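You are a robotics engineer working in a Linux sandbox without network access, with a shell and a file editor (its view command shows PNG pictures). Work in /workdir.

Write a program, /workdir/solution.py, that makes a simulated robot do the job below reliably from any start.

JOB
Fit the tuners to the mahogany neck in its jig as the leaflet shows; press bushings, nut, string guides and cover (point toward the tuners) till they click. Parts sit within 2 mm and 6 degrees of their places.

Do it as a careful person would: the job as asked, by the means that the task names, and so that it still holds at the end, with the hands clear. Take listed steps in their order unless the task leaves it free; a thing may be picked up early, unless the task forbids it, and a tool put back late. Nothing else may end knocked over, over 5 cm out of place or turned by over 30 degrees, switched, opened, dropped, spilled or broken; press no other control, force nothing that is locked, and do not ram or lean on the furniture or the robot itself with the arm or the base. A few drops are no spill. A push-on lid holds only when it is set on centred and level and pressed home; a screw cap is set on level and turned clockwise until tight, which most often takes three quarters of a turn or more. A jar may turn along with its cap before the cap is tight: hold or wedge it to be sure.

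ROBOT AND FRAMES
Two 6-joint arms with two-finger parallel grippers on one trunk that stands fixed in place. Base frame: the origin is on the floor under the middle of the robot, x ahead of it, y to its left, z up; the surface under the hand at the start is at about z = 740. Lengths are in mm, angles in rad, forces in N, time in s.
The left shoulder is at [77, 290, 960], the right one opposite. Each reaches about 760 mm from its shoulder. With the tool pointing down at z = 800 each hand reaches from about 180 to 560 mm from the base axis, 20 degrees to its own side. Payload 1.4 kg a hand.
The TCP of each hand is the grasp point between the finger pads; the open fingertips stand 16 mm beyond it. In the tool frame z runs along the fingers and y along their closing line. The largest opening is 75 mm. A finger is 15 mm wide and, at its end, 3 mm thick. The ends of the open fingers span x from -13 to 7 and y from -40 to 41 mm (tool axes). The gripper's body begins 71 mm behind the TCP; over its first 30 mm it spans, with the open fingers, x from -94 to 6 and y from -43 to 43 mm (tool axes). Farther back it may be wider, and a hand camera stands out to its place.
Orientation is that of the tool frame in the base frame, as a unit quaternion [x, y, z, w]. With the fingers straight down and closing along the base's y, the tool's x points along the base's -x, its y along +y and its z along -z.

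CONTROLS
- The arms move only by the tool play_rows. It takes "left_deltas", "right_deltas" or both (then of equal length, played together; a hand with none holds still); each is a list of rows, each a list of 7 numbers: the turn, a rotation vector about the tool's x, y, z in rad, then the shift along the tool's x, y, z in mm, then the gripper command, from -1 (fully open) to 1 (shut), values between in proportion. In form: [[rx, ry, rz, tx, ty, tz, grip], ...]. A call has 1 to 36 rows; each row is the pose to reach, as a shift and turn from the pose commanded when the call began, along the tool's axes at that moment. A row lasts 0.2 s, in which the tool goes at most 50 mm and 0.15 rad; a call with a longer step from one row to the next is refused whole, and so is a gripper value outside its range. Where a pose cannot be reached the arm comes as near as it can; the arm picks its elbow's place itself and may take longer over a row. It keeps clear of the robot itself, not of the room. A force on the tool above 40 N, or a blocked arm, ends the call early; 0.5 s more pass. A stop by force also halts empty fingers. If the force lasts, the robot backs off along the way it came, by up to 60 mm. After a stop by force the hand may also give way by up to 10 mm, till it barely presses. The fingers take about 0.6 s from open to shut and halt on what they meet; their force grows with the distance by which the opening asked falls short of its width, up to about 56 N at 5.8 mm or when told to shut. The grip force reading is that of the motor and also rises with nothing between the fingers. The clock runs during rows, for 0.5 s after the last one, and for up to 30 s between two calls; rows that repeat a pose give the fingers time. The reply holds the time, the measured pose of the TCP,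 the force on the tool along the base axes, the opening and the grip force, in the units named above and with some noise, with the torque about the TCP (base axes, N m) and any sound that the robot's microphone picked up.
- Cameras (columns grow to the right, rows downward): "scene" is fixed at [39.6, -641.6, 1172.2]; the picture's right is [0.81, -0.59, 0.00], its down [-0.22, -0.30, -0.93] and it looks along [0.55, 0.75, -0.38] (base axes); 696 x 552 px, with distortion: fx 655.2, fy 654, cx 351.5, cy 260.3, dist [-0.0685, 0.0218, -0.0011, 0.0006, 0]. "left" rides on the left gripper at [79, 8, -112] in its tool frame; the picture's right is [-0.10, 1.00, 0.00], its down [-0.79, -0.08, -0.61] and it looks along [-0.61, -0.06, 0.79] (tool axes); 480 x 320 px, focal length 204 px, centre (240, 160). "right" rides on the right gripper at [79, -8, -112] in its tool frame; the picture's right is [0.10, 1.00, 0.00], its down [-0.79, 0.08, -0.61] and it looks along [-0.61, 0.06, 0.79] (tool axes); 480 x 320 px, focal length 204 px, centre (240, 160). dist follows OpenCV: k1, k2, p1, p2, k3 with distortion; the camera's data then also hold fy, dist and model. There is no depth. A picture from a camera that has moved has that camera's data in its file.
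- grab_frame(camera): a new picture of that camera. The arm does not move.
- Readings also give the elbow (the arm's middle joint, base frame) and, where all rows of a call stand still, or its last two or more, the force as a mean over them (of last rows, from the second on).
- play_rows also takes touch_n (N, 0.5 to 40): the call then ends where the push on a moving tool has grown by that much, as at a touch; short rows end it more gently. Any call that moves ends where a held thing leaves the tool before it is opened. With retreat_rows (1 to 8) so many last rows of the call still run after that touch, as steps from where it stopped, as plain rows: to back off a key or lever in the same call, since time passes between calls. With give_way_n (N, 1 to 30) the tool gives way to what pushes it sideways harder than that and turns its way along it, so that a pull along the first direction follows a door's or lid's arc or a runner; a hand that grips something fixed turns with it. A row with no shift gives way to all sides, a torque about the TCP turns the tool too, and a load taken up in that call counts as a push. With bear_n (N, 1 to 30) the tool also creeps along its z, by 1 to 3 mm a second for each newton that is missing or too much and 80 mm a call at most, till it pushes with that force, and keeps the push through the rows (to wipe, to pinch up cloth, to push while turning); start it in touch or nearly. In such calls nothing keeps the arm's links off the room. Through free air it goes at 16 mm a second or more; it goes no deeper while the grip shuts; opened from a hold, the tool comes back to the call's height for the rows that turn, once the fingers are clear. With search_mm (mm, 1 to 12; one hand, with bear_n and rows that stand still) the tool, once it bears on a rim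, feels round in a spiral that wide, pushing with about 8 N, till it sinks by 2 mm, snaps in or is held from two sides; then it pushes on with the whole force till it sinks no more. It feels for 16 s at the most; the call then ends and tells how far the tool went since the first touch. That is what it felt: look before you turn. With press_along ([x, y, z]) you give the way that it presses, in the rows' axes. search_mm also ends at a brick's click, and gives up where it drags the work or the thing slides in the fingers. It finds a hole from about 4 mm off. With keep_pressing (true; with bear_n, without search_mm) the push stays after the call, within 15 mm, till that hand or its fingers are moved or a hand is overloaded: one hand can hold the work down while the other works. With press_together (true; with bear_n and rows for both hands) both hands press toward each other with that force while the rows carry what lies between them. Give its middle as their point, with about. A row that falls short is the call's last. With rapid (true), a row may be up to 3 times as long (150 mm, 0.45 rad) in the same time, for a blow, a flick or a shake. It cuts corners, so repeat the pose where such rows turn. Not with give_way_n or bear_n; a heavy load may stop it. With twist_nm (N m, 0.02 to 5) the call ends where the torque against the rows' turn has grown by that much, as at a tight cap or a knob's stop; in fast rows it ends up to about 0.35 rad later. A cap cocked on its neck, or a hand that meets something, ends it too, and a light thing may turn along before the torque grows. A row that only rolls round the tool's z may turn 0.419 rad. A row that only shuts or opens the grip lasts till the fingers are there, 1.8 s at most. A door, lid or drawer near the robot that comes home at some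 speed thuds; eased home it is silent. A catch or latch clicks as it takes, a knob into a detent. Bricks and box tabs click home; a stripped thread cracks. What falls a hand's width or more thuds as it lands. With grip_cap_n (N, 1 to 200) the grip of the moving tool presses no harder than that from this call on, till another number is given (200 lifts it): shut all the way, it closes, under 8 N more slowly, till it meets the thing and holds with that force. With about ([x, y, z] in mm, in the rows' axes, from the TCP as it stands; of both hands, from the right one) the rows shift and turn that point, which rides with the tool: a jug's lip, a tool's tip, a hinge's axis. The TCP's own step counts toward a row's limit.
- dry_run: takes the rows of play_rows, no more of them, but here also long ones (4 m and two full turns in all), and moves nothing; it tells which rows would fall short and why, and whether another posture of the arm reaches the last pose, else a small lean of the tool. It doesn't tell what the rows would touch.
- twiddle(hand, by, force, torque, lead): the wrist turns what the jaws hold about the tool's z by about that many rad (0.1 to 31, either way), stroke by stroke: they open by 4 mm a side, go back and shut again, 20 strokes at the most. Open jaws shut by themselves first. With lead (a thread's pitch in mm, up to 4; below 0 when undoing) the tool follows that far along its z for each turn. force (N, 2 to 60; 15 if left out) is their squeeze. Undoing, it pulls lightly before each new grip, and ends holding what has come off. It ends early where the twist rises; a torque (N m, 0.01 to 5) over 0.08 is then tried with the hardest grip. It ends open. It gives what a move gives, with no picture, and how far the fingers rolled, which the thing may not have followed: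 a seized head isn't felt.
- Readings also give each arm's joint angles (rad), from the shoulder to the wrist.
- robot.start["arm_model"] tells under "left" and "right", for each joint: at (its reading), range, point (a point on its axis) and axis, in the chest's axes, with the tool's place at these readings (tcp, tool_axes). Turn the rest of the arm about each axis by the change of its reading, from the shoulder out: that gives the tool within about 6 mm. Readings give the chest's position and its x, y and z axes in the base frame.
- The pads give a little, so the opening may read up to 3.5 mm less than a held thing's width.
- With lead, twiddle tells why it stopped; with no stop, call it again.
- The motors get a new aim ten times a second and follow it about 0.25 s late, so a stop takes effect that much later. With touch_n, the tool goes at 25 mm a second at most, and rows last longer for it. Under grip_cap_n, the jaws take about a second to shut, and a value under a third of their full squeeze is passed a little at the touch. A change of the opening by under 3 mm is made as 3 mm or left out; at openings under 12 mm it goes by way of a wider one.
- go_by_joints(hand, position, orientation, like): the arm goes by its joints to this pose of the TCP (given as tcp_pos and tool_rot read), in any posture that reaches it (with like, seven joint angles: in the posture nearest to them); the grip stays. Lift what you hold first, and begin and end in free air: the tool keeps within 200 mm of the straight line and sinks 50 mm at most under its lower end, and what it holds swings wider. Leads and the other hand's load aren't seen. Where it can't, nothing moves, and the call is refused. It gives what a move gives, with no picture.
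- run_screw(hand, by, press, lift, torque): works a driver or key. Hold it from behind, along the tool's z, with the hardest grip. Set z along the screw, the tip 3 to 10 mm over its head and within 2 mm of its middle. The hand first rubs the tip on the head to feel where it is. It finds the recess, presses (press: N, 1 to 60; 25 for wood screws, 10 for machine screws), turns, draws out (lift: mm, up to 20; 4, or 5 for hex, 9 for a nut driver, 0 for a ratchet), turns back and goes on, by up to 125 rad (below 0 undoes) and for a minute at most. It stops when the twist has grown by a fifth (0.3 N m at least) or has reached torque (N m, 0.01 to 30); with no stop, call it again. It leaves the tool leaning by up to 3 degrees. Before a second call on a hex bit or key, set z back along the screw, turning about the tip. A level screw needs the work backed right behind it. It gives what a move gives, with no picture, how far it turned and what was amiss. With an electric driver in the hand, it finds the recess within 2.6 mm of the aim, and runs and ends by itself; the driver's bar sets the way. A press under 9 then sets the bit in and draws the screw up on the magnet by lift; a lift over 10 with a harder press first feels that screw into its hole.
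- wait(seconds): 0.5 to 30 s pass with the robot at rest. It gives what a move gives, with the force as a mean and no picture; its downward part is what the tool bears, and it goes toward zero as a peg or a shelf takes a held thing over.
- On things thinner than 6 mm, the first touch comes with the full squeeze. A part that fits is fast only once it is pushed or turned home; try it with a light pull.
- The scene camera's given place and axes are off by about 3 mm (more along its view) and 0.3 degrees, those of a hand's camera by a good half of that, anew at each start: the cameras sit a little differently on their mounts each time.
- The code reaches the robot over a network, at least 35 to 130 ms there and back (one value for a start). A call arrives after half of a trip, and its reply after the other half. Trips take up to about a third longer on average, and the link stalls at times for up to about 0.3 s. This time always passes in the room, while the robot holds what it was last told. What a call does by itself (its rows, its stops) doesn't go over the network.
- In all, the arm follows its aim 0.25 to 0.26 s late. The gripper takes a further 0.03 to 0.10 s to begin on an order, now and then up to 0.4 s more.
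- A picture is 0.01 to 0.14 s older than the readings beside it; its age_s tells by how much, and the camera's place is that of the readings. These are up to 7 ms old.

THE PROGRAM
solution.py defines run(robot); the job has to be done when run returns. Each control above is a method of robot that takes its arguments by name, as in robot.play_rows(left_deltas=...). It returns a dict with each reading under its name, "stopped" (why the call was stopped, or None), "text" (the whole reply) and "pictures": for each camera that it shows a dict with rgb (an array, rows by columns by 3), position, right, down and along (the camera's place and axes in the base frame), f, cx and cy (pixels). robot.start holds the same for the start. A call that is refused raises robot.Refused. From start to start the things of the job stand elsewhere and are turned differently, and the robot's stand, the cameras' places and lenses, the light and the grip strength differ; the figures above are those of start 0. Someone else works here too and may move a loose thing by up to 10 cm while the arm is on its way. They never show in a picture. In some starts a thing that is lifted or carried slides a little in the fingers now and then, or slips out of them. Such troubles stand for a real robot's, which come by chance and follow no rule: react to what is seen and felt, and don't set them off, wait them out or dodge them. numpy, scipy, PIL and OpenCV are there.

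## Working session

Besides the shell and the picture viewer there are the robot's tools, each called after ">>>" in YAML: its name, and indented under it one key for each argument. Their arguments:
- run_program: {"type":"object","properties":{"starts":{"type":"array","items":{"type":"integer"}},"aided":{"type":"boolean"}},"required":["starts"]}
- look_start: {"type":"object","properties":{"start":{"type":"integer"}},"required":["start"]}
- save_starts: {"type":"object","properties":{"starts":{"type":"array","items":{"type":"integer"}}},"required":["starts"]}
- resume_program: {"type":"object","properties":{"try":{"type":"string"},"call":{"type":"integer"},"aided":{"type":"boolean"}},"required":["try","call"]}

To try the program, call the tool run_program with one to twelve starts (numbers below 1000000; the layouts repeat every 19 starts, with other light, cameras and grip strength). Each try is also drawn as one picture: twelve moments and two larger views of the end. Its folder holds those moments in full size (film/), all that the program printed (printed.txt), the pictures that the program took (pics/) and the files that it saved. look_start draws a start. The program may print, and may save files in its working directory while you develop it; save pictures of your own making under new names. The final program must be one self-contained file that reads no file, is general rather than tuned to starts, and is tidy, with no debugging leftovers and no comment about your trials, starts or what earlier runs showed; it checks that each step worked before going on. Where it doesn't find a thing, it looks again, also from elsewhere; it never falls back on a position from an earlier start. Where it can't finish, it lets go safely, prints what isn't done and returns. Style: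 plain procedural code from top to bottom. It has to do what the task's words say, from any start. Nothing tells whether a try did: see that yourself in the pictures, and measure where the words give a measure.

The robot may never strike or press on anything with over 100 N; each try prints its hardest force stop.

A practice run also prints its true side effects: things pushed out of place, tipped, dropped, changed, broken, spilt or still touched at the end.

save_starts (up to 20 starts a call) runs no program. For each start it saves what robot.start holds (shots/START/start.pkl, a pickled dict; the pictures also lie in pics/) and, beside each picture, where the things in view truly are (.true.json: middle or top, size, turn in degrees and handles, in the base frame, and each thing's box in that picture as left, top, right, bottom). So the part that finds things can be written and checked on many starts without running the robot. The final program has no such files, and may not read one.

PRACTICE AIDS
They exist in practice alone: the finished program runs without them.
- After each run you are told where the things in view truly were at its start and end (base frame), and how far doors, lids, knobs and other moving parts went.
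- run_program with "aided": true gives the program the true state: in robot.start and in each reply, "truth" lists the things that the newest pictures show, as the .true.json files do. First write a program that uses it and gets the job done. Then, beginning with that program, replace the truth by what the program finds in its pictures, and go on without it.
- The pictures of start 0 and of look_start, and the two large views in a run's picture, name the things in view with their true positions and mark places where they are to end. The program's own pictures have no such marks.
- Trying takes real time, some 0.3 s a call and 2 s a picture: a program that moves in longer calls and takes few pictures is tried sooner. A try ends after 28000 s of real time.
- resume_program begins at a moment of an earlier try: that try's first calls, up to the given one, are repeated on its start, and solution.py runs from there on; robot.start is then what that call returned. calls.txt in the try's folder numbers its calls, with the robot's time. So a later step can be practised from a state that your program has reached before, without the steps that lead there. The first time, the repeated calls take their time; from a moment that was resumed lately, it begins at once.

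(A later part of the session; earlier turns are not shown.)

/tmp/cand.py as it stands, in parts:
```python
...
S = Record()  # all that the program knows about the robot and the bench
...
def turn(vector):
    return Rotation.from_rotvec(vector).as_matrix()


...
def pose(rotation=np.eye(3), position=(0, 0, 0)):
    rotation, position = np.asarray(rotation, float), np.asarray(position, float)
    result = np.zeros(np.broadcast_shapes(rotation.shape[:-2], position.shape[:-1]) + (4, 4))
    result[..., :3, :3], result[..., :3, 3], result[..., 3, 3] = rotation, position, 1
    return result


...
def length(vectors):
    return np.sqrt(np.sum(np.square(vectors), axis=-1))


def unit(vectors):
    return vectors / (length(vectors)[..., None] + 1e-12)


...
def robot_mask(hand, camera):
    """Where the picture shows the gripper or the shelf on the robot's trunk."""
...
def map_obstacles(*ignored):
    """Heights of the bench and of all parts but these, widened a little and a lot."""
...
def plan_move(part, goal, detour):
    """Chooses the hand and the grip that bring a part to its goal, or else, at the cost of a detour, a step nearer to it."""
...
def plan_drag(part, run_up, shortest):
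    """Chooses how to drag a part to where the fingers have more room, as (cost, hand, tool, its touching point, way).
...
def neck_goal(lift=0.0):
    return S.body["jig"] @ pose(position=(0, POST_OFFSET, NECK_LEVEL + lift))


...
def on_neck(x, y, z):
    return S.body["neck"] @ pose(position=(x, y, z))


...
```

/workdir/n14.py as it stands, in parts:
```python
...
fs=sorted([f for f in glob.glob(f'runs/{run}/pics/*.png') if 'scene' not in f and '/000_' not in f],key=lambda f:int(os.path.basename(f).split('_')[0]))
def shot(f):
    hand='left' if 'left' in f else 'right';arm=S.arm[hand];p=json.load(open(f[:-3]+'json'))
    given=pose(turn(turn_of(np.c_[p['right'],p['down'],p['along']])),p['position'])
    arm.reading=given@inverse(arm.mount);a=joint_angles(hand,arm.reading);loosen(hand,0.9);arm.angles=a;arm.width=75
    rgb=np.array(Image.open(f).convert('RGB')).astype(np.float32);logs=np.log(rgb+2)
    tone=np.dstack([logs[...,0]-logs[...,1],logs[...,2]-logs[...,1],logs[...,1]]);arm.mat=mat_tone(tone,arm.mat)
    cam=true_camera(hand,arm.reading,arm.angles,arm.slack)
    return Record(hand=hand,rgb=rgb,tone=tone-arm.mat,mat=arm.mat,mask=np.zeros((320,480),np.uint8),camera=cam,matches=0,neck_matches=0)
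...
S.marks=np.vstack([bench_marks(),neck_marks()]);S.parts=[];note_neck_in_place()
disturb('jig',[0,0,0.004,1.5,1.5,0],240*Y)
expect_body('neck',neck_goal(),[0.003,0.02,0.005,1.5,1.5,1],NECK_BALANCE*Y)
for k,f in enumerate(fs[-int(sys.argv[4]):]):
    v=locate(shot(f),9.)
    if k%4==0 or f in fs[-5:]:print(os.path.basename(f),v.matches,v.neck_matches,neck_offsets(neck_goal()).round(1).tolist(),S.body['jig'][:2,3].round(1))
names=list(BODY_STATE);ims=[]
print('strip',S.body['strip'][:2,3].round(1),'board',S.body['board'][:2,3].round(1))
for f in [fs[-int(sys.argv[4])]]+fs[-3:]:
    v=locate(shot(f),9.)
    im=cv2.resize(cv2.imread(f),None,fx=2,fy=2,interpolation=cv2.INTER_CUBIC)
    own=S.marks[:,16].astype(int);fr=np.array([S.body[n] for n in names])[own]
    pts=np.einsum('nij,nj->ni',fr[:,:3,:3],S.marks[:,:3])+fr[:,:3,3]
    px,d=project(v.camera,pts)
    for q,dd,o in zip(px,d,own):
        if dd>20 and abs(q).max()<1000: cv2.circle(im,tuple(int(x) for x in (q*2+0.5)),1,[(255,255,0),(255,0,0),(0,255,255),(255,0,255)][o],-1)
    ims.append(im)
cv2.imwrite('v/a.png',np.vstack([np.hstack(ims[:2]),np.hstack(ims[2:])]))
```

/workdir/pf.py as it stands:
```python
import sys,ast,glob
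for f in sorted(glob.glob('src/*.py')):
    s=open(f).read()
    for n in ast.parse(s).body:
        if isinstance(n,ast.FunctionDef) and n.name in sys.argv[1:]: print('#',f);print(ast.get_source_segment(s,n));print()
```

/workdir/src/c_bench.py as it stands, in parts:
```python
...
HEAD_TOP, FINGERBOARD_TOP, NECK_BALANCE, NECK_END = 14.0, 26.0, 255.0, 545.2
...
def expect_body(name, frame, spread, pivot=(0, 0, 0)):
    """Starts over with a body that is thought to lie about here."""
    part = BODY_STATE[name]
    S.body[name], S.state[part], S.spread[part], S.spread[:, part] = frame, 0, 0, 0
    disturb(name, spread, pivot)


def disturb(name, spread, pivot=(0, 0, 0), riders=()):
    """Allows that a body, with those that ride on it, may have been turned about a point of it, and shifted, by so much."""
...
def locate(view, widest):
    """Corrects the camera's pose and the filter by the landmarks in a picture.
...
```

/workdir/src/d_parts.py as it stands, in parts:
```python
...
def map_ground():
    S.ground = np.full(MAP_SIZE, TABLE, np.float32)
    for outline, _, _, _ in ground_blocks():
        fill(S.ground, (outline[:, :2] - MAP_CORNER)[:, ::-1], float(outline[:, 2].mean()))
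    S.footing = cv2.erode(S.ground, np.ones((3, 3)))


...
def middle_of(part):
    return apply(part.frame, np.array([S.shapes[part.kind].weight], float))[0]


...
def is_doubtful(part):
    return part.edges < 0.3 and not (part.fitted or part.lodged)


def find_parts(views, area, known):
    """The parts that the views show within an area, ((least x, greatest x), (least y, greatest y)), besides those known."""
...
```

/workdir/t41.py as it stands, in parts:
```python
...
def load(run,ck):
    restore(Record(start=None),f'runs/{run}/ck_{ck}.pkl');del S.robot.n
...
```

>>> run_program:
  starts: [1020,1021,1022,1023,1024,1025,1026]

```text
start 1020: the program ran to its end; ended at 2356 s after 1792 calls; force stops 0; side effects: none; picture: runs/108_start1020/film.png
truly, at the start (base frame, mm): mahogany neck middle [652.0, 197.0, 777.0], turned -90.0 degrees; bass side tuner middle [416.0, -144.0, 767.0], turned -177.0 degrees; bass side tuner middle [518.0, -119.0, 763.0], turned -105.0 degrees; bass side tuner middle [714.0, -213.0, 758.0], turned -129.0 degrees; treble side tuner middle [418.0, -244.0, 767.0], turned -4.0 degrees; treble side tuner middle [475.0, -265.0, 767.0], turned 119.0 degrees; treble side tuner middle [589.0, -299.0, 760.0], turned -122.0 degrees; tuner bushing middle [414.0, 40.0, 753.0], turned -144.0 degrees; tuner bushing middle [410.0, 159.0, 753.0], turned 79.0 degrees; tuner bushing middle [442.0, -56.0, 746.0], turned -7.0 degrees; tuner bushing middle [376.0, 234.0, 744.0], turned 63.0 degrees; tuner bushing middle [382.0, -34.0, 746.0], turned -33.0 degrees; tuner bushing middle [448.0, 162.0, 744.0], turned -123.0 degrees; bone nut middle [412.0, 405.0, 754.0], turned -90.0 degrees; truss rod cover middle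 [412.0, 339.0, 754.0], turned -90.0 degrees; string guide middle [466.0, 223.0, 744.0], turned 170.0 degrees
truly, at the end (base frame, mm): mahogany neck middle [544.0, 221.0, 783.0], turned -90.0 degrees; bass side tuner middle [579.0, -19.0, 777.0], turned -90.0 degrees; bass side tuner middle [579.0, -59.0, 777.0], turned -89.0 degrees; bass side tuner middle [579.0, 21.0, 777.0], turned -90.0 degrees; treble side tuner middle [507.0, -19.0, 777.0], turned 89.0 degrees; treble side tuner middle [507.0, -59.0, 777.0], turned 90.0 degrees; treble side tuner middle [507.0, 21.0, 777.0], turned 90.0 degrees; tuner bushing middle [564.0, -56.0, 783.0], turned -144.0 degrees; tuner bushing middle [522.0, -16.0, 783.0], turned 132.0 degrees; tuner bushing middle [522.0, 24.0, 783.0], turned -138.0 degrees; tuner bushing middle [564.0, 24.0, 783.0], turned 30.0 degrees; tuner bushing middle [522.0, -56.0, 783.0], turned -136.0 degrees; tuner bushing middle [564.0, -16.0, 783.0], turned -167.0 degrees; bone nut middle [543.0, 88.0, 795.0], turned -90.0 degrees; truss rod cover middle [543.0, 57.0, 783.0], turned -90.0 degrees; string guide middle [524.0, 54.0, 786.0], turned 32.0 degrees
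a tuner: the fingers don't get round the far tuner
a tuner: the near tuner has slid in the fingers
bushing 1: the bushing has slid in the fingers
bushing 6: the bushing doesn't sit in its place
All parts are fitted.

start 1021: the program ran to its end; ended at 2093 s after 1632 calls; force stops 0; side effects: none; picture: runs/108_start1021/film.png
truly, at the start (base frame, mm): mahogany neck middle [685.0, 228.0, 777.0], turned -88.0 degrees; bass side tuner middle [421.0, -139.0, 767.0], turned 98.0 degrees; bass side tuner middle [548.0, -166.0, 767.0], turned -95.0 degrees; bass side tuner middle [603.0, -153.0, 767.0], turned -8.0 degrees; treble side tuner middle [410.0, -220.0, 769.0], turned -72.0 degrees; treble side tuner middle [501.0, -232.0, 767.0], turned -65.0 degrees; treble side tuner middle [591.0, -287.0, 769.0], turned -12.0 degrees; tuner bushing middle [376.0, 195.0, 744.0], turned -12.0 degrees; tuner bushing middle [447.0, 52.0, 744.0], turned 114.0 degrees; tuner bushing middle [390.0, 118.0, 753.0], turned -1.0 degrees; tuner bushing middle [412.0, 31.0, 753.0], turned -90.0 degrees; tuner bushing middle [399.0, -53.0, 753.0], turned -85.0 degrees; tuner bushing middle [446.0, -26.0, 744.0], turned 76.0 degrees; bone nut middle [384.0, 378.0, 750.0], turned -180.0 degrees; truss rod cover middle [430.0, 368.0, 754.0], turned -81.0 degrees; string guide middle [423.0, 132.0, 753.0], turned 151.0 degrees
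truly, at the end (base frame, mm): mahogany neck middle [543.0, 221.0, 783.0], turned -90.0 degrees; bass side tuner middle [579.0, 20.0, 777.0], turned -90.0 degrees; bass side tuner middle [579.0, -60.0, 777.0], turned -90.0 degrees; bass side tuner middle [579.0, -20.0, 777.0], turned -90.0 degrees; treble side tuner middle [507.0, -20.0, 777.0], turned 90.0 degrees; treble side tuner middle [507.0, -60.0, 777.0], turned 90.0 degrees; treble side tuner middle [507.0, 20.0, 777.0], turned 90.0 degrees; tuner bushing middle [522.0, 23.0, 783.0], turned -31.0 degrees; tuner bushing middle [564.0, -17.0, 783.0], turned 136.0 degrees; tuner bushing middle [564.0, 23.0, 783.0], turned -73.0 degrees; tuner bushing middle [522.0, -17.0, 783.0], turned -151.0 degrees; tuner bushing middle [522.0, -57.0, 783.0], turned -41.0 degrees; tuner bushing middle [564.0, -57.0, 783.0], turned 118.0 degrees; bone nut middle [543.0, 87.0, 795.0], turned -90.0 degrees; truss rod cover middle [543.0, 56.0, 783.0], turned -90.0 degrees; string guide middle [562.0, 53.0, 786.0], turned 166.0 degrees
All parts are fitted.

start 1022: the program ran to its end; ended at 4932 s after 3945 calls; force stops 0; side effects: none; picture: runs/108_start1022/film.png
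truly, at the start (base frame, mm): mahogany neck middle [513.0, 46.0, 777.0], turned -89.0 degrees; bass side tuner middle [317.0, -320.0, 767.0], turned -92.0 degrees; bass side tuner middle [401.0, -283.0, 767.0], turned 81.0 degrees; bass side tuner middle [440.0, -346.0, 767.0], turned -152.0 degrees; treble side tuner middle [319.0, -390.0, 767.0], turned -130.0 degrees; treble side tuner middle [416.0, -436.0, 767.0], turned -139.0 degrees; treble side tuner middle [492.0, -423.0, 767.0], turned 143.0 degrees; tuner bushing middle [253.0, 147.0, 753.0], turned -3.0 degrees; tuner bushing middle [230.0, -42.0, 744.0], turned -52.0 degrees; tuner bushing middle [264.0, 17.0, 753.0], turned 9.0 degrees; tuner bushing middle [280.0, -183.0, 753.0], turned 16.0 degrees; tuner bushing middle [297.0, -96.0, 744.0], turned -36.0 degrees; tuner bushing middle [227.0, -251.0, 744.0], turned 110.0 degrees; bone nut middle [296.0, 144.0, 749.0], turned 0.0 degrees; truss rod cover middle [262.0, 189.0, 754.0], turned -90.0 degrees; string guide middle [267.0, 89.0, 753.0], turned 84.0 degrees
truly, at the end (base frame, mm): mahogany neck middle [394.0, 72.0, 783.0], turned -90.0 degrees; bass side tuner middle [429.0, -128.0, 777.0], turned -90.0 degrees; bass side tuner middle [429.0, -208.0, 777.0], turned -90.0 degrees; bass side tuner middle [429.0, -168.0, 777.0], turned -90.0 degrees; treble side tuner middle [357.0, -209.0, 777.0], turned 90.0 degrees; treble side tuner middle [357.0, -169.0, 777.0], turned 90.0 degrees; treble side tuner middle [357.0, -129.0, 777.0], turned 90.0 degrees; tuner bushing middle [372.0, -125.0, 783.0], turned 124.0 degrees; tuner bushing middle [372.0, -165.0, 783.0], turned 75.0 degrees; tuner bushing middle [414.0, -125.0, 783.0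], turned 12.0 degrees; tuner bushing middle [414.0, -205.0, 783.0], turned -101.0 degrees; tuner bushing middle [372.0, -205.0, 783.0], turned -49.0 degrees; tuner bushing middle [414.0, -165.0, 783.0], turned 45.0 degrees; bone nut middle [238.0, -456.0, 761.0], turned 46.0 degrees; truss rod cover middle [262.0, 189.0, 754.0], turned -90.0 degrees; string guide middle [267.0, 89.0, 753.0], turned 84.0 degrees
bushing 6: the bushing isn't in the fingers as it should be
the nut: the nut won't go into its slot
the nut: the nut isn't in the fingers as it should be
the nut: no loose nut is in sight
the nut: no loose nut is in sight
the nut: no loose nut is in sight
the nut: no loose nut is in sight
the nut: no loose nut is in sight
the nut: no loose nut is in sight
the nut: no loose nut is in sight
the nut: no loose nut is in sight
the nut: no loose nut is in sight
the nut: no loose nut is in sight
the nut: no loose nut is in sight
the nut: no loose nut is in sight
Not done: the nut, the cover, string guide 1, string guide 2, the last check of the neck

start 1023: the program ran to its end; ended at 2796 s after 2207 calls; force stops 0; side effects: none; picture: runs/108_start1023/film.png
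truly, at the start (base frame, mm): mahogany neck middle [679.0, 182.0, 777.0], turned -93.0 degrees; bass side tuner middle [411.0, -188.0, 767.0], turned 64.0 degrees; bass side tuner middle [569.0, -350.0, 762.0], turned -172.0 degrees; bass side tuner middle [681.0, -189.0, 764.0], turned 85.0 degrees; treble side tuner middle [464.0, -252.0, 767.0], turned -172.0 degrees; treble side tuner middle [575.0, -276.0, 767.0], turned 33.0 degrees; treble side tuner middle [470.0, -322.0, 767.0], turned 147.0 degrees; tuner bushing middle [404.0, 154.0, 753.0], turned -156.0 degrees; tuner bushing middle [402.0, -94.0, 753.0], turned 113.0 degrees; tuner bushing middle [390.0, -132.0, 753.0], turned 45.0 degrees; tuner bushing middle [447.0, 127.0, 744.0], turned 81.0 degrees; tuner bushing middle [442.0, -26.0, 747.0], turned -114.0 degrees; tuner bushing middle [444.0, -74.0, 744.0], turned -151.0 degrees; bone nut middle [412.0, 340.0, 751.0], turned -64.0 degrees; truss rod cover middle [366.0, 291.0, 745.0], turned -89.0 degrees; string guide middle [453.0, 265.0, 744.0], turned 141.0 degrees
truly, at the end (base frame, mm): mahogany neck middle [542.0, 171.0, 783.0], turned -90.0 degrees; bass side tuner middle [578.0, -70.0, 777.0], turned -90.0 degrees; bass side tuner middle [578.0, -30.0, 777.0], turned -90.0 degrees; bass side tuner middle [577.0, -110.0, 777.0], turned -90.0 degrees; treble side tuner middle [506.0, -110.0, 777.0], turned 90.0 degrees; treble side tuner middle [506.0, -69.0, 777.0], turned 90.0 degrees; treble side tuner middle [506.0, -29.0, 777.0], turned 90.0 degrees; tuner bushing middle [563.0, -27.0, 783.0], turned -174.0 degrees; tuner bushing middle [520.0, -107.0, 783.0], turned 73.0 degrees; tuner bushing middle [563.0, -67.0, 783.0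], turned 134.0 degrees; tuner bushing middle [521.0, -67.0, 783.0], turned 43.0 degrees; tuner bushing middle [521.0, -27.0, 783.0], turned 152.0 degrees; tuner bushing middle [562.0, -107.0, 783.0], turned -138.0 degrees; bone nut middle [542.0, 37.0, 795.0], turned -90.0 degrees; truss rod cover middle [542.0, 6.0, 783.0], turned -90.0 degrees; string guide middle [561.0, 3.0, 786.0], turned -151.0 degrees
bushing 6: the bushing has slid in the fingers
the nut: the nut won't come to hand
the cover: the cover won't go into its place
string guide 2: the guide isn't where it was
All parts are fitted.

start 1024: the program ran to its end; ended at 1964 s after 1572 calls; force stops 0; side effects: none; picture: runs/108_start1024/film.png
truly, at the start (base frame, mm): mahogany neck middle [559.0, 180.0, 777.0], turned -91.0 degrees; bass side tuner middle [374.0, -231.0, 767.0], turned -157.0 degrees; bass side tuner middle [471.0, -278.0, 767.0], turned 7.0 degrees; bass side tuner middle [614.0, -216.0, 758.0], turned -48.0 degrees; treble side tuner middle [327.0, -366.0, 753.0], turned 75.0 degrees; treble side tuner middle [417.0, -313.0, 767.0], turned -178.0 degrees; treble side tuner middle [591.0, -284.0, 762.0], turned -45.0 degrees; tuner bushing middle [296.0, 135.0, 753.0], turned -125.0 degrees; tuner bushing middle [346.0, 216.0, 744.0], turned -10.0 degrees; tuner bushing middle [327.0, 12.0, 753.0], turned -87.0 degrees; tuner bushing middle [321.0, 76.0, 753.0], turned -39.0 degrees; tuner bushing middle [293.0, -150.0, 744.0], turned 24.0 degrees; tuner bushing middle [301.0, -41.0, 753.0], turned 163.0 degrees; bone nut middle [282.0, 372.0, 749.0], turned 180.0 degrees; truss rod cover middle [294.0, 225.0, 754.0], turned -87.0 degrees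; string guide middle [351.0, 105.0, 748.0], turned -4.0 degrees
truly, at the end (base frame, mm): mahogany neck middle [443.0, 172.0, 783.0], turned -90.0 degrees; bass side tuner middle [479.0, -109.0, 777.0], turned -90.0 degrees; bass side tuner middle [479.0, -69.0, 777.0], turned -90.0 degrees; treble side tuner middle [407.0, -109.0, 777.0], turned 90.0 degrees; tuner bushing middle [464.0, -105.0, 783.0], turned 177.0 degrees; tuner board middle [445.0, -255.0, 744.0], turned -90.0 degrees; neck jig middle [442.0, 172.0, 755.0], turned -90.0 degrees; fittings board middle [312.0, 120.0, 748.0], turned -90.0 degrees
string guide 1: the guide isn't where it was
All parts are fitted.

start 1025: the program ran to its end; ended at 2246 s after 1724 calls; force stops 0; side effects: none; picture: runs/108_start1025/film.png
truly, at the start (base frame, mm): mahogany neck middle [582.0, 223.0, 777.0], turned -93.0 degrees; bass side tuner middle [367.0, -146.0, 767.0], turned -36.0 degrees; bass side tuner middle [437.0, -157.0, 767.0], turned 28.0 degrees; bass side tuner middle [597.0, -139.0, 758.0], turned 175.0 degrees; treble side tuner middle [357.0, -244.0, 767.0], turned 90.0 degrees; treble side tuner middle [395.0, -298.0, 761.0], turned -112.0 degrees; treble side tuner middle [514.0, -270.0, 767.0], turned -106.0 degrees; tuner bushing middle [310.0, 196.0, 753.0], turned 66.0 degrees; tuner bushing middle [303.0, 232.0, 753.0], turned -70.0 degrees; tuner bushing middle [344.0, 1.0, 747.0], turned 94.0 degrees; tuner bushing middle [346.0, -75.0, 744.0], turned -161.0 degrees; tuner bushing middle [280.0, -2.0, 744.0], turned 167.0 degrees; tuner bushing middle [348.0, 76.0, 744.0], turned 29.0 degrees; bone nut middle [346.0, 417.0, 742.0], turned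 -144.0 degrees; truss rod cover middle [345.0, 342.0, 749.0], turned -2.0 degrees; string guide middle [260.0, 287.0, 744.0], turned -16.0 degrees
truly, at the end (base frame, mm): mahogany neck middle [444.0, 221.0, 783.0], turned -90.0 degrees; bass side tuner middle [479.0, -20.0, 777.0], turned -90.0 degrees; bass side tuner middle [479.0, -60.0, 777.0], turned -90.0 degrees; bass side tuner middle [479.0, 20.0, 777.0], turned -90.0 degrees; treble side tuner middle [407.0, -60.0, 777.0], turned 90.0 degrees; treble side tuner middle [407.0, 20.0, 777.0], turned 90.0 degrees; treble side tuner middle [407.0, -20.0, 777.0], turned 90.0 degrees; tuner bushing middle [422.0, -16.0, 783.0], turned -49.0 degrees; tuner bushing middle [422.0, 24.0, 783.0], turned 51.0 degrees; tuner bushing middle [464.0, 24.0, 783.0], turned 76.0 degrees; tuner bushing middle [464.0, -16.0, 783.0], turned -52.0 degrees; bone nut middle [443.0, 87.0, 795.0], turned 90.0 degrees; truss rod cover middle [443.0, 57.0, 783.0], turned -90.0 degrees; string guide middle [424.0, 54.0, 786.0], turned -152.0 degrees; string guide middle [462.0, 54.0, 786.0], turned 164.0 degrees; fittings board middle [311.0, 170.0, 748.0], turned -90.0 degrees
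a tuner: the far tuner isn't where it was
bushing 5: the bushing has slid in the fingers
All parts are fitted.

start 1026: the program ran to its end; ended at 1783 s after 1506 calls; force stops 0; side effects: none; picture: runs/108_start1026/film.png
truly, at the start (base frame, mm): mahogany neck middle [605.0, 210.0, 777.0], turned -89.0 degrees; bass side tuner middle [390.0, -178.0, 767.0], turned -9.0 degrees; bass side tuner middle [501.0, -172.0, 767.0], turned 24.0 degrees; bass side tuner middle [565.0, -140.0, 767.0], turned -104.0 degrees; treble side tuner middle [362.0, -264.0, 767.0], turned -27.0 degrees; treble side tuner middle [474.0, -252.0, 767.0], turned -153.0 degrees; treble side tuner middle [578.0, -270.0, 767.0], turned 39.0 degrees; tuner bushing middle [352.0, 190.0, 753.0], turned 86.0 degrees; tuner bushing middle [398.0, 351.0, 744.0], turned 168.0 degrees; tuner bushing middle [396.0, -75.0, 744.0], turned -90.0 degrees; tuner bushing middle [382.0, 43.0, 753.0], turned 158.0 degrees; tuner bushing middle [392.0, 246.0, 746.0], turned 94.0 degrees; tuner bushing middle [375.0, -12.0, 753.0], turned -56.0 degrees; bone nut middle [395.0, 410.0, 742.0], turned 178.0 degrees; truss rod cover middle [332.0, 259.0, 751.0], turned 0.0 degrees; string guide middle [317.0, 328.0, 744.0], turned 25.0 degrees
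truly, at the end (base frame, mm): mahogany neck middle [493.0, 222.0, 783.0], turned -90.0 degrees; bass side tuner middle [529.0, 21.0, 777.0], turned -90.0 degrees; bass side tuner middle [529.0, -19.0, 777.0], turned -90.0 degrees; bass side tuner middle [529.0, -59.0, 777.0], turned -90.0 degrees; treble side tuner middle [457.0, -19.0, 777.0], turned 90.0 degrees; treble side tuner middle [457.0, -59.0, 777.0], turned 90.0 degrees; treble side tuner middle [457.0, 21.0, 777.0], turned 90.0 degrees; tuner bushing middle [514.0, -55.0, 783.0], turned -49.0 degrees; bone nut middle [493.0, 88.0, 795.0], turned 90.0 degrees; truss rod cover middle [493.0, 58.0, 783.0], turned -90.0 degrees; fittings board middle [364.0, 168.0, 748.0], turned -90.0 degrees; neck jig middle [492.0, 222.0, 755.0], turned -90.0 degrees; tuner board middle [483.0, -207.0, 744.0], turned -91.0 degrees
bushing 5: the bushing has slid in the fingers
All parts are fitted.
```

View /workdir/runs/108_start1022/film.png

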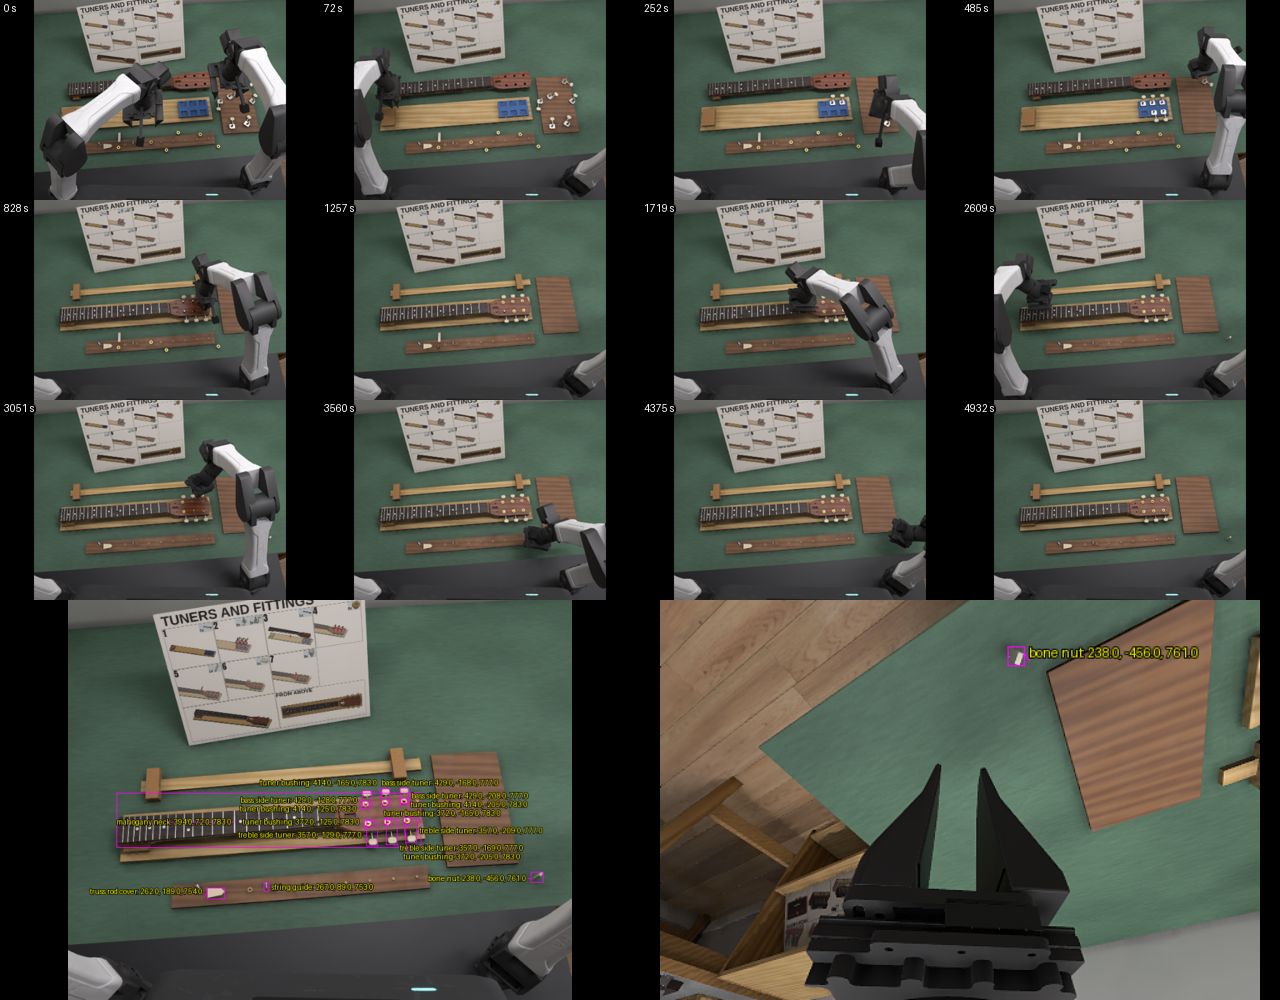

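```bash
cd /workdir; python fin2.py 108; python pf.py find_loose search_bench search_round; grep -n "BENCH_AREAS =\|^OFF_THE_MAT\|^PARKED\|^SEARCH" -A1 src/*.py | cut -c1-220
```

```text
# src/f_survey.py
def search_round(spot):
    """Looks round the place where a part went missing."""
    x, y = np.clip(spot[:2], [-90, -280], [110, 480])
    corners = [(x + i * 55, y + j * 55) for i, j in ((-1, -1), (1, -1), (1, 1), (-1, 1))]
    views = views_behind(overview(np.array(corners), 210), ((x - 70, x + 70), (y - 70, y + 70)), 2)
    recount(views, np.c_[np.minimum(spot[:2], (x, y)) - 130, np.maximum(spot[:2], (x, y)) + 130])

# src/f_survey.py
def search_bench():
    """Lists the loose parts anew, from other places each time."""
    S.searches += 1
    targets = np.array(SURVEY["right"] + SURVEY["left"] + [(0, 0), (0, 160), (0, 320), (210, -130), (210, -290)]) + 45 * np.sin(S.searches * np.array([2.1, 1.3]))
    views = views_behind(overview(targets, 190), ((-170, 170), (-280, 480)), 4 + 2 * S.searches)
    S.parts = [part for part in S.parts if part.fitted or part.lodged]
    recount(views, ((TABLE_FRONT, 310), (-440, 620)))

# src/h_handle.py
def find_loose(kind, near):
    """Inspects the parts that look like this kind until one proves to be so, and searches the bench when none is left."""
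    def rank(part):
        glint = is_doubtful(part) and any(each.fitted and distance_to(each, middle_of(part)) < 25 for each in S.parts)
        return (length(middle_of(part) - near) + 300 * part.tries + 500 * is_doubtful(part) + 2000 * (part.kind != kind)
                + 3000 * glint - 1e4 * part.lodged)

    searched = False
    for _ in range(20):
        alike = [part for part in S.parts if not part.fitted and S.shapes[part.kind].colour == S.shapes[kind].colour
                 and (part.kind == kind or not (part.tries or part.lodged))]
        if not alike and searched:
            break
        if not alike:
            search_bench()
            searched = True
            continue
        part = min(alike, key=rank)
        seen = part if part.lodged else inspect(part)
        if seen and seen.kind == kind:
            return seen
        if not seen and part.kind == kind and rank(part) < 3000:
            search_round(middle_of(part))
    raise Setback(f"no loose {kind} is in sight")

src/d_parts.py:161:OFF_THE_MAT = ((TABLE_FRONT - 248, 100), (465, 840), (560, 100))  # the floor, the leaflet and the back of the table
src/d_parts.py-162-
--
src/e_motion.py:14:PARKED = {"left": pose(pointing_down(0.6), (250, 500, 930)), "right": pose(pointing_down(-0.6), (250, -520, 930))}
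src/e_motion.py-15-
--
src/f_survey.py:54:BENCH_AREAS = (((TABLE_FRONT, 80), (-90, 540)), ((TABLE_FRONT, 210), (-350, -90)))
src/f_survey.py-55-# Tones of mahogany in the light, of rosewood and of mahogany in the shade, and how far they vary.
```

View /workdir/v/a.png

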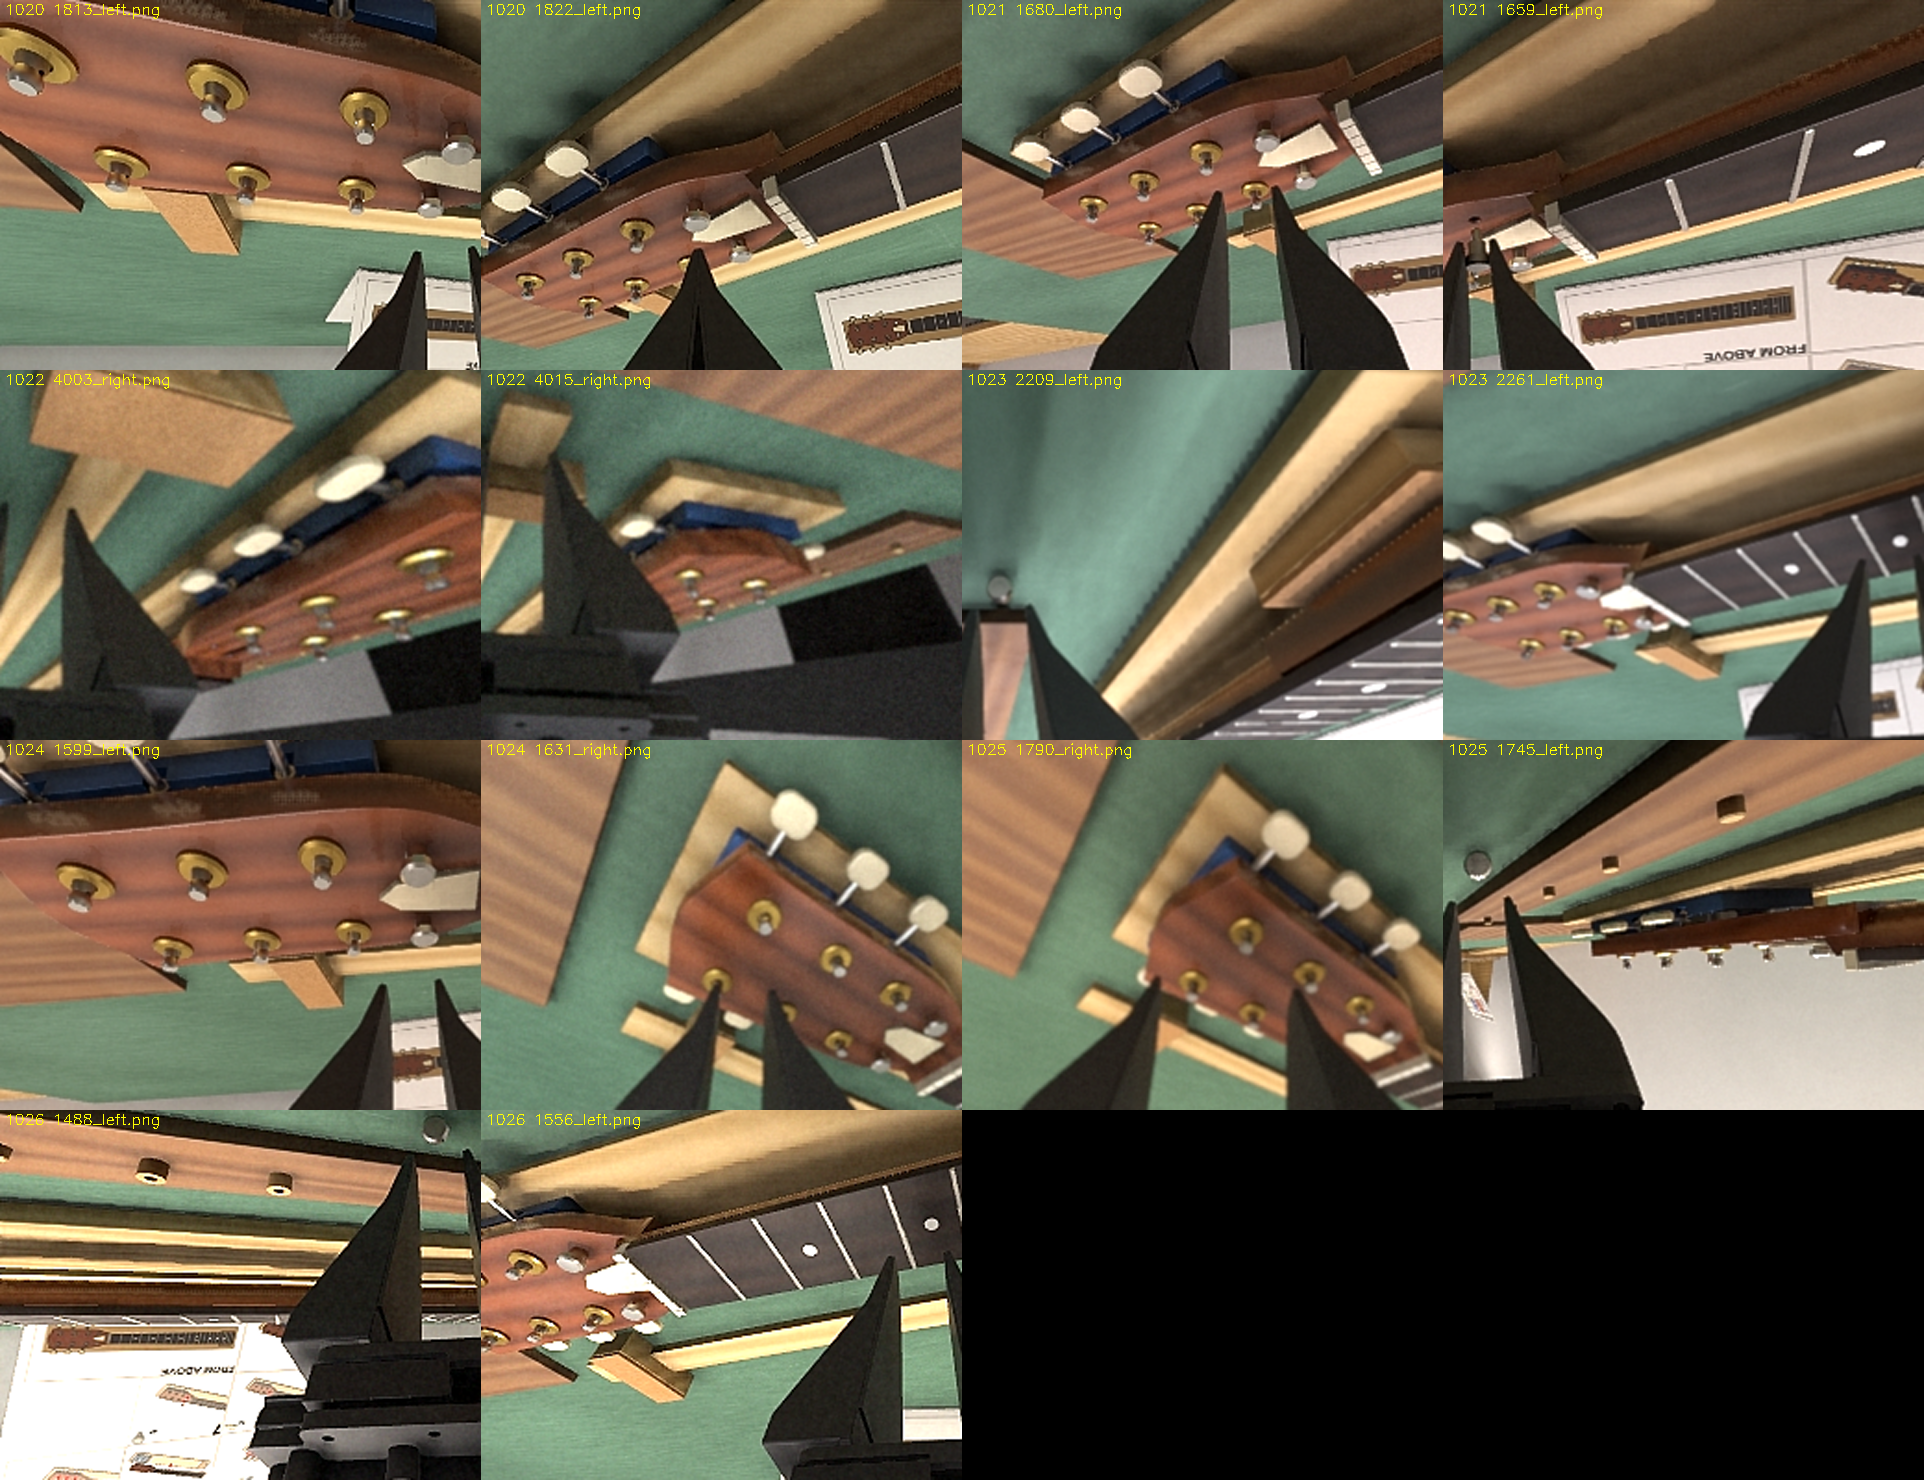

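```bash
cd /workdir && python pf.py attitudes with_up tipped part_shapes part_grips righting_costs find_nut_top rested set_aside lay_down fetch free_hands 2>&1 | grep -v '^$' | cut -c1-190
```

```text
# src/d_parts.py
def with_up(up):
    """The shortest turn that makes this direction of a part point up."""
    axis = np.cross(unit(up), Z)
    return turn((unit(axis) if length(axis) > 1e-6 else X) * np.arccos(np.clip(unit(up)[2], -1, 1)))
# src/d_parts.py
def attitudes(resting, leaning, yaws):
    """Orientations in which a part may lie, and for each whether it would rest so on level ground."""
    ups = np.array([with_up(np.array(up, float)) for up in [*resting, *leaning]])
    spins = turn(np.outer(np.radians(yaws), Z))
    return Record(rotations=(spins[None] @ ups[:, None]).reshape(-1, 3, 3), resting=unit(np.array(resting, float)),
                  level=np.repeat(np.arange(len(ups)) < len(resting), len(spins)))
# src/d_parts.py
def tipped(degrees, toward=(0,)):
    return [(np.sin(a) * np.cos(b), np.sin(a) * np.sin(b), np.cos(a)) for a in np.radians(degrees) for b in np.radians(toward)]
# src/d_parts.py
def part_shapes():
    bushing = [turned_solid(BRASS, [(4.55, 0), (4.55, 5.9)]), turned_solid(BRASS, [(7.04, 5.9), (7.04, 7.8), (6.5, 9)]),
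               turned_solid(DARK, [(3.1, -0.08), (3.1, 9.08)])]
    guide = [turned_solid(STEEL, [(1.2, 0), (1.8, 0.8), (1.8, 6.3)]), turned_solid(STEEL, [(3.45, 6.3), (3.45, 12.6)]),
             turned_solid(STEEL, [(5.4, 12.6), (5.4, 15.7)])]
    nut = [block(IVORY, 0, 0, 21.5, 2.25, 0, 9.5)]
    cover = [block(DARK, 0, 0, 3.5, 10.7, 0, 6.15),
             solid(IVORY, [(0, -19.1), (7, -11.7), (10.5, 17.15), (-10.5, 17.15), (-7, -11.7)], [(1, 6.15), (1, 8.9)])]
    rolled_nut = [(x, *np.array(up)[[0, 2]]) for x in (-0.25, 0, 0.25) for up in tipped(range(-60, 91, 30))]
    return {
        "far tuner": tuner_shape(-1), "near tuner": tuner_shape(1),
        "bushing": shape(bushing, {BRASS: (0, 0, 6)}, 1.2, weight=(0, 0, 6), spins=0, lever=0, needed=6, scatter=4,
                         rests=[(Z, 20), (*tipped((63,)), 36), (-Z, 20)],
                         attitudes=attitudes(tipped((0, 63, 180)), tipped((15, 30, 45, 80, 95, 115, 135, 158)), range(0, 360, 15))),
        "guide": shape(guide, {STEEL: (0, 0, 10)}, 1.1, weight=(0, 0, 11.5), spins=0, lever=0, needed=2, scatter=6,
                       rests=[(*tipped((73,)), 40), (-Z, 15)],
                       attitudes=attitudes(tipped((73, 180)), tipped((0, 20, 40, 57, 90, 108, 128, 155)), range(0, 360, 12))),
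        "nut": shape(nut, {IVORY: (0, 0, 5)}, 1.8, weight=(0, 0, 5), spins=2, lever=90, needed=1, scatter=10,
                     rests=[(Z, 16), (Y, 36), (-Y, 36), (-Z, 16)],
                     attitudes=attitudes([Y, Z], rolled_nut, range(0, 180, 5))),
        "cover": shape(cover, {IVORY: (0, 0, 7.5)}, 1.7, weight=(0, 0, 6), spins=1, lever=25, needed=1, scatter=6,
                       rests=[(Z, 14), *((up, 60) for up in tipped((38, -38))), (-Z, 30)],
                       attitudes=attitudes([Z, -Z], tipped((14, 28, 42, 60), range(0, 360, 45)), range(0, 360, 10))),
    }
# src/g_plan.py
def righting_costs(kind, tools, openings):
    """For each grip, the cost of standing the part upright on the table with it."""
    up, slack = S.shapes[kind].rests[0]
    if up[2] < 1:
        return np.inf
    return np.min([table_cost(rested(kind, turn(tools[:, :3, 1] * share * slack * DEG), TABLE * Z) @ tools, openings) + 2.5 * share**2
                   for share in (-1, -0.5, 0, 0.5, 1)], 0)
# src/g_plan.py
def part_grips():
    around = np.outer(np.arange(0, 360, 15) * DEG, Z)
    along_x, along_y, along_z = around[6::12], around[::12], np.outer([-90 * DEG, 90 * DEG], X)
    post = [((0, 0, 27), around, 5.8, (7,))]
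    holds = {"far tuner": post, "near tuner": post,
             "bushing": [((0, 0, 6.9), around, 14.1, (1.3, 2.2, 3, 3.8, 5)), ((0, 0, 1.8), around, 9.1, (1.4, 2.0, 2.5))],
             "guide": [((0, 0, 14.1), around, 11.0, (2.2, 3, 3.8, 5, 7)), ((0, 0, 7.4), around, 7.0, (1.4, 2.2, 3.2))],
             "nut": [*(((0, 0, z), along_x, 43.0, (1.2, 1.8, 2.6, 3.6, 5)) for z in (0.8, 2, 4.75, 7.5, 8.7)),
                     *(((0, 0, z), along_y, 4.5, (1.4, 2.2, 3)) for z in (1.2, 8.9)), ((0, 0, 4.75), along_z, 9.5, (1.0, 1.6))],
             "cover": [((0, -0.7, 7.5), along_y, 36.1, (1, 2.2, 3, 3.8)), ((0, 7.3, 7.5), along_x, 20.8, (1, 2.2, 3, 3.8)),
                       ((0, -4.7, 7.5), along_x, 18.0, (1, 2.2, 3)), ((0, 0, 2.2), along_y, 21.3, (1.4, 2.2, 3))]}
    post_end = [((0, 0, 33), around, 5.8, (4,))]
    makeshifts = {"far tuner": post_end, "near tuner": post_end,
                  "cover": [((0.32 * skew, -0.8, 7.5), np.outer([-skew, 180 - skew], Z) * DEG, 37.2, (1.6, 3, 4.5)) for skew in (-15, -8, 8, 15)]}
    return {kind: grip_choices(kind, holds[kind], makeshifts.get(kind, [])) for kind in holds}
# src/g_plan.py
def rested(kind, rotations, spot):
    """Poses of a part with these orientations that just touch level ground at a spot."""
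    model = S.shapes[kind]
    positions = spot - rotations @ np.array(model.weight, float)
    positions[:, 2] = spot[2] - (rotations[:, 2] @ model.hull.T).min(1)
    return pose(rotations, positions)
# src/h_handle.py
def find_nut_top(nut, views):
    """Settles which long edge of the nut is its top, with more views if these leave it in doubt."""
    flipped = nut.frame @ pose(turn(np.pi * X), 9.5 * Z)
    lead = sum(slot_signs(nut.frame, view) - slot_signs(flipped, view) for view in views)
    note("slots", lead=lead)
    if abs(lead) < 0.12:
        lead = sum(slot_signs(nut.frame, view) - slot_signs(flipped, view) for view in close_views(middle_of(nut), 22, 4, views))
        note("slots", lead=lead)
    if lead < 0:
        nut.frame = flipped
# src/h_handle.py
def set_aside(hand):
    """Sets the held part down where it can be gripped afresh, or else where it was taken from."""
    held = S.arm[hand].held
    map_obstacles()
    finishing = {each: finishing_costs(each, held.kind, held.goal) for each in HANDS}
    for _ in range(4):
        _, tool, cost = staging(hand, held.kind, inverse(held.frame)[None], np.array([held.width + OPENING]), np.zeros(1), held.goal, finishing)
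        if cost < np.inf and can_reach(hand, [shifted(tool, 12 * Z), tool]):
            frame = tool @ held.frame
            break
    else:
        frame = held.source @ held.frame
        frame = shifted(frame, np.clip(resting_lift(S.shapes[held.kind], frame), 0, 3) * Z)
    hover(hand, frame, 12)
    bring(hand, shifted(frame, 4 * Z), 2, 1.5, 2)
    bring(hand, shifted(frame, -0.3 * Z), 2.5, 0.8, 2)
    note("aside", off=twist_between(frame, tool_pose(hand) @ held.frame), part=Record(kind=held.kind, frame=frame))
    return let_go(hand)
# src/h_handle.py
def fetch(kind, goal):
    """Gets a loose part of this kind into a hand, in a grip that serves to bring it to the goal."""
    part = find_loose(kind, goal[:3, 3])
    for attempt, detour in enumerate((3.5, 5, 7, 10, 14, 20)):
        move, stuck = feasible_move(part, goal, detour), part.lodged
        note("plan", move=move)
        awkward = move is None or (move.cost > 45 and attempt % 3 < 2)
        if stuck or not awkward or not drag(part, attempt + S.setbacks % 2):
            if move is None:
                part.lodged = False
                raise Setback(f"no arm gets at the {kind}")
            set_fingers(move.hand, move.width + OPENING)
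            pick(part, move, goal)
            if move.direct and not stuck:
                return move.hand
            part = set_aside(move.hand)
        S.missed_at, part = middle_of(part), inspect(part)
        if part is None or part.kind != kind:
            raise Setback(f"the {kind} isn't where it was put")
        S.missed_at = None
    raise Setback(f"the {kind} won't come to hand")
# src/z_run.py
def lay_down(hand):
    """Lowers whatever is between the fingers until it touches, and lets go of it."""
    arm = S.arm[hand]
    arm.held, arm.load = None, 0.0
    glide(hand, shifted(tool_pose(hand), (TABLE + 12 - tool_pose(hand)[2, 3]) * Z), 5, touch_n=12)
    set_fingers(hand, arm.width + 25)
# src/z_run.py
def free_hands():
    """Leaves both hands open and up, setting down what they still hold."""
    for hand, arm in S.arm.items():
        if arm.held and arm.held.kind == "neck":
            put_neck_down()
        elif arm.held:
            rise(hand)
            set_aside(hand)
        if arm.load:
            bear(hand, 0.0)
        if arm.grip > 0.9 and arm.width > 20:
            lay_down(hand)
        elif arm.grip > 0.6:
            set_fingers(hand, 22)
        rise(hand)
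```

```bash
cd /workdir && grep -n "\.resting\|\.level" src/*.py | cut -c1-200; sed -i 's/attitudes=attitudes(\[Y, Z\], rolled_nut/attitudes=attitudes([Y, Z, X], rolled_nut/' src/d_parts.py && python - <<'E'
s=open('n14.py').read()
s=s[:s.index("disturb('jig',[0,0,0.004")]+'''
expect_body('neck',neck_goal(),[0.003,0.02,0.005,1.5,1.5,1],NECK_BALANCE*Y)
S.cradle=pose(position=(120,-25,764));S.neck_known=True;map_ground()
nut=np.array([238,-456,761.])-S.origin;vs=[]
for f in fs[::-1]:
    if 'right' not in f: continue
    p=json.load(open(f[:-3]+'json'));d=nut+S.origin-p['position']
    if length(d)<300 and unit(d)@p['along']>0.72 and d@p['down']<20 and int(os.path.basename(f).split('_')[0])>2400:
        v=locate(shot(f),9.);v.mask=robot_mask('right',v.camera) if hasattr(S.arm['right'],'fingers') else v.mask
        vs.append(v);print(os.path.basename(f),round(length(d)),v.matches,end='; ')
    if len(vs)==8: break
for k in (0,2,4):
    found=find_parts(vs[k:k+4],[(nut[0]-45,nut[0]+45),(nut[1]-45,nut[1]+45)],[])
    print([(p.kind,middle_of(p).round(),p.frame[2,:3].round(2),round(p.colour,1),round(p.edges,2),is_doubtful(p)) for p in found],nut)
    if found and found[0].kind=='nut': part=found[0]
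S.parts=[part];map_obstacles()
for fr in (part.frame,part.frame@pose(turn(np.pi*X),9.5*Z)):
    part.frame=fr
    mv=plan_move(part,on_neck(0,103.6,20.5) if on_neck(0,103.6,20.5).shape==(4,4) else None,3.5)
    print(mv and {k:(np.round(x,1).tolist() if k in('cost','width') else x if k in('hand','direct') else '') for k,x in vars(mv).items()},mv and (fr@mv.grip).round(2)[:3].tolist())
print(plan_drag(part,0,8)[:2])
'''
open('n17.py','w').write(s)
E
timeout 100 python n17.py 108_start1022 393 -167 1
```

```text
src/d_parts.py:296:    rotations, level = model.attitudes.rotations, model.attitudes.level
{'left', 'right'} 72 [-130.   186.2] [0.   0.   0.   0.08 0.46 0.01]
3872_right.png 188 11; 3658_right.png 210 12; 3592_right.png 99 47; 3427_right.png 191 9; 3225_right.png 181 7; 3220_right.png 216 43; 3019_right.png 187 7; 3014_right.png 226 40; [] [-155. -289.  761.]
[('guide', array([-153., -325.,  751.]), array([ 0.45, -0.02,  0.89]), np.float64(0.6), np.float64(0.13), True)] [-155. -289.  761.]
[('nut', array([-154., -323.,  762.]), array([ 1., -0., -0.]), np.float64(0.9), np.float64(0.28), True)] [-155. -289.  761.]
{'hand': 'left', 'grip': '', 'width': 43.0, 'direct': True, 'cost': inf} [[-0.64, -0.0, 0.77, -169.99], [-0.77, 0.0, -0.64, -312.72], [-0.0, -1.0, -0.0, 761.64]]
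{'hand': 'left', 'grip': '', 'width': 43.0, 'direct': True, 'cost': inf} [[0.64, -0.0, -0.77, -138.02], [0.77, 0.0, 0.64, -332.94], [0.0, -1.0, 0.0, 761.56]]
(inf, None)
```

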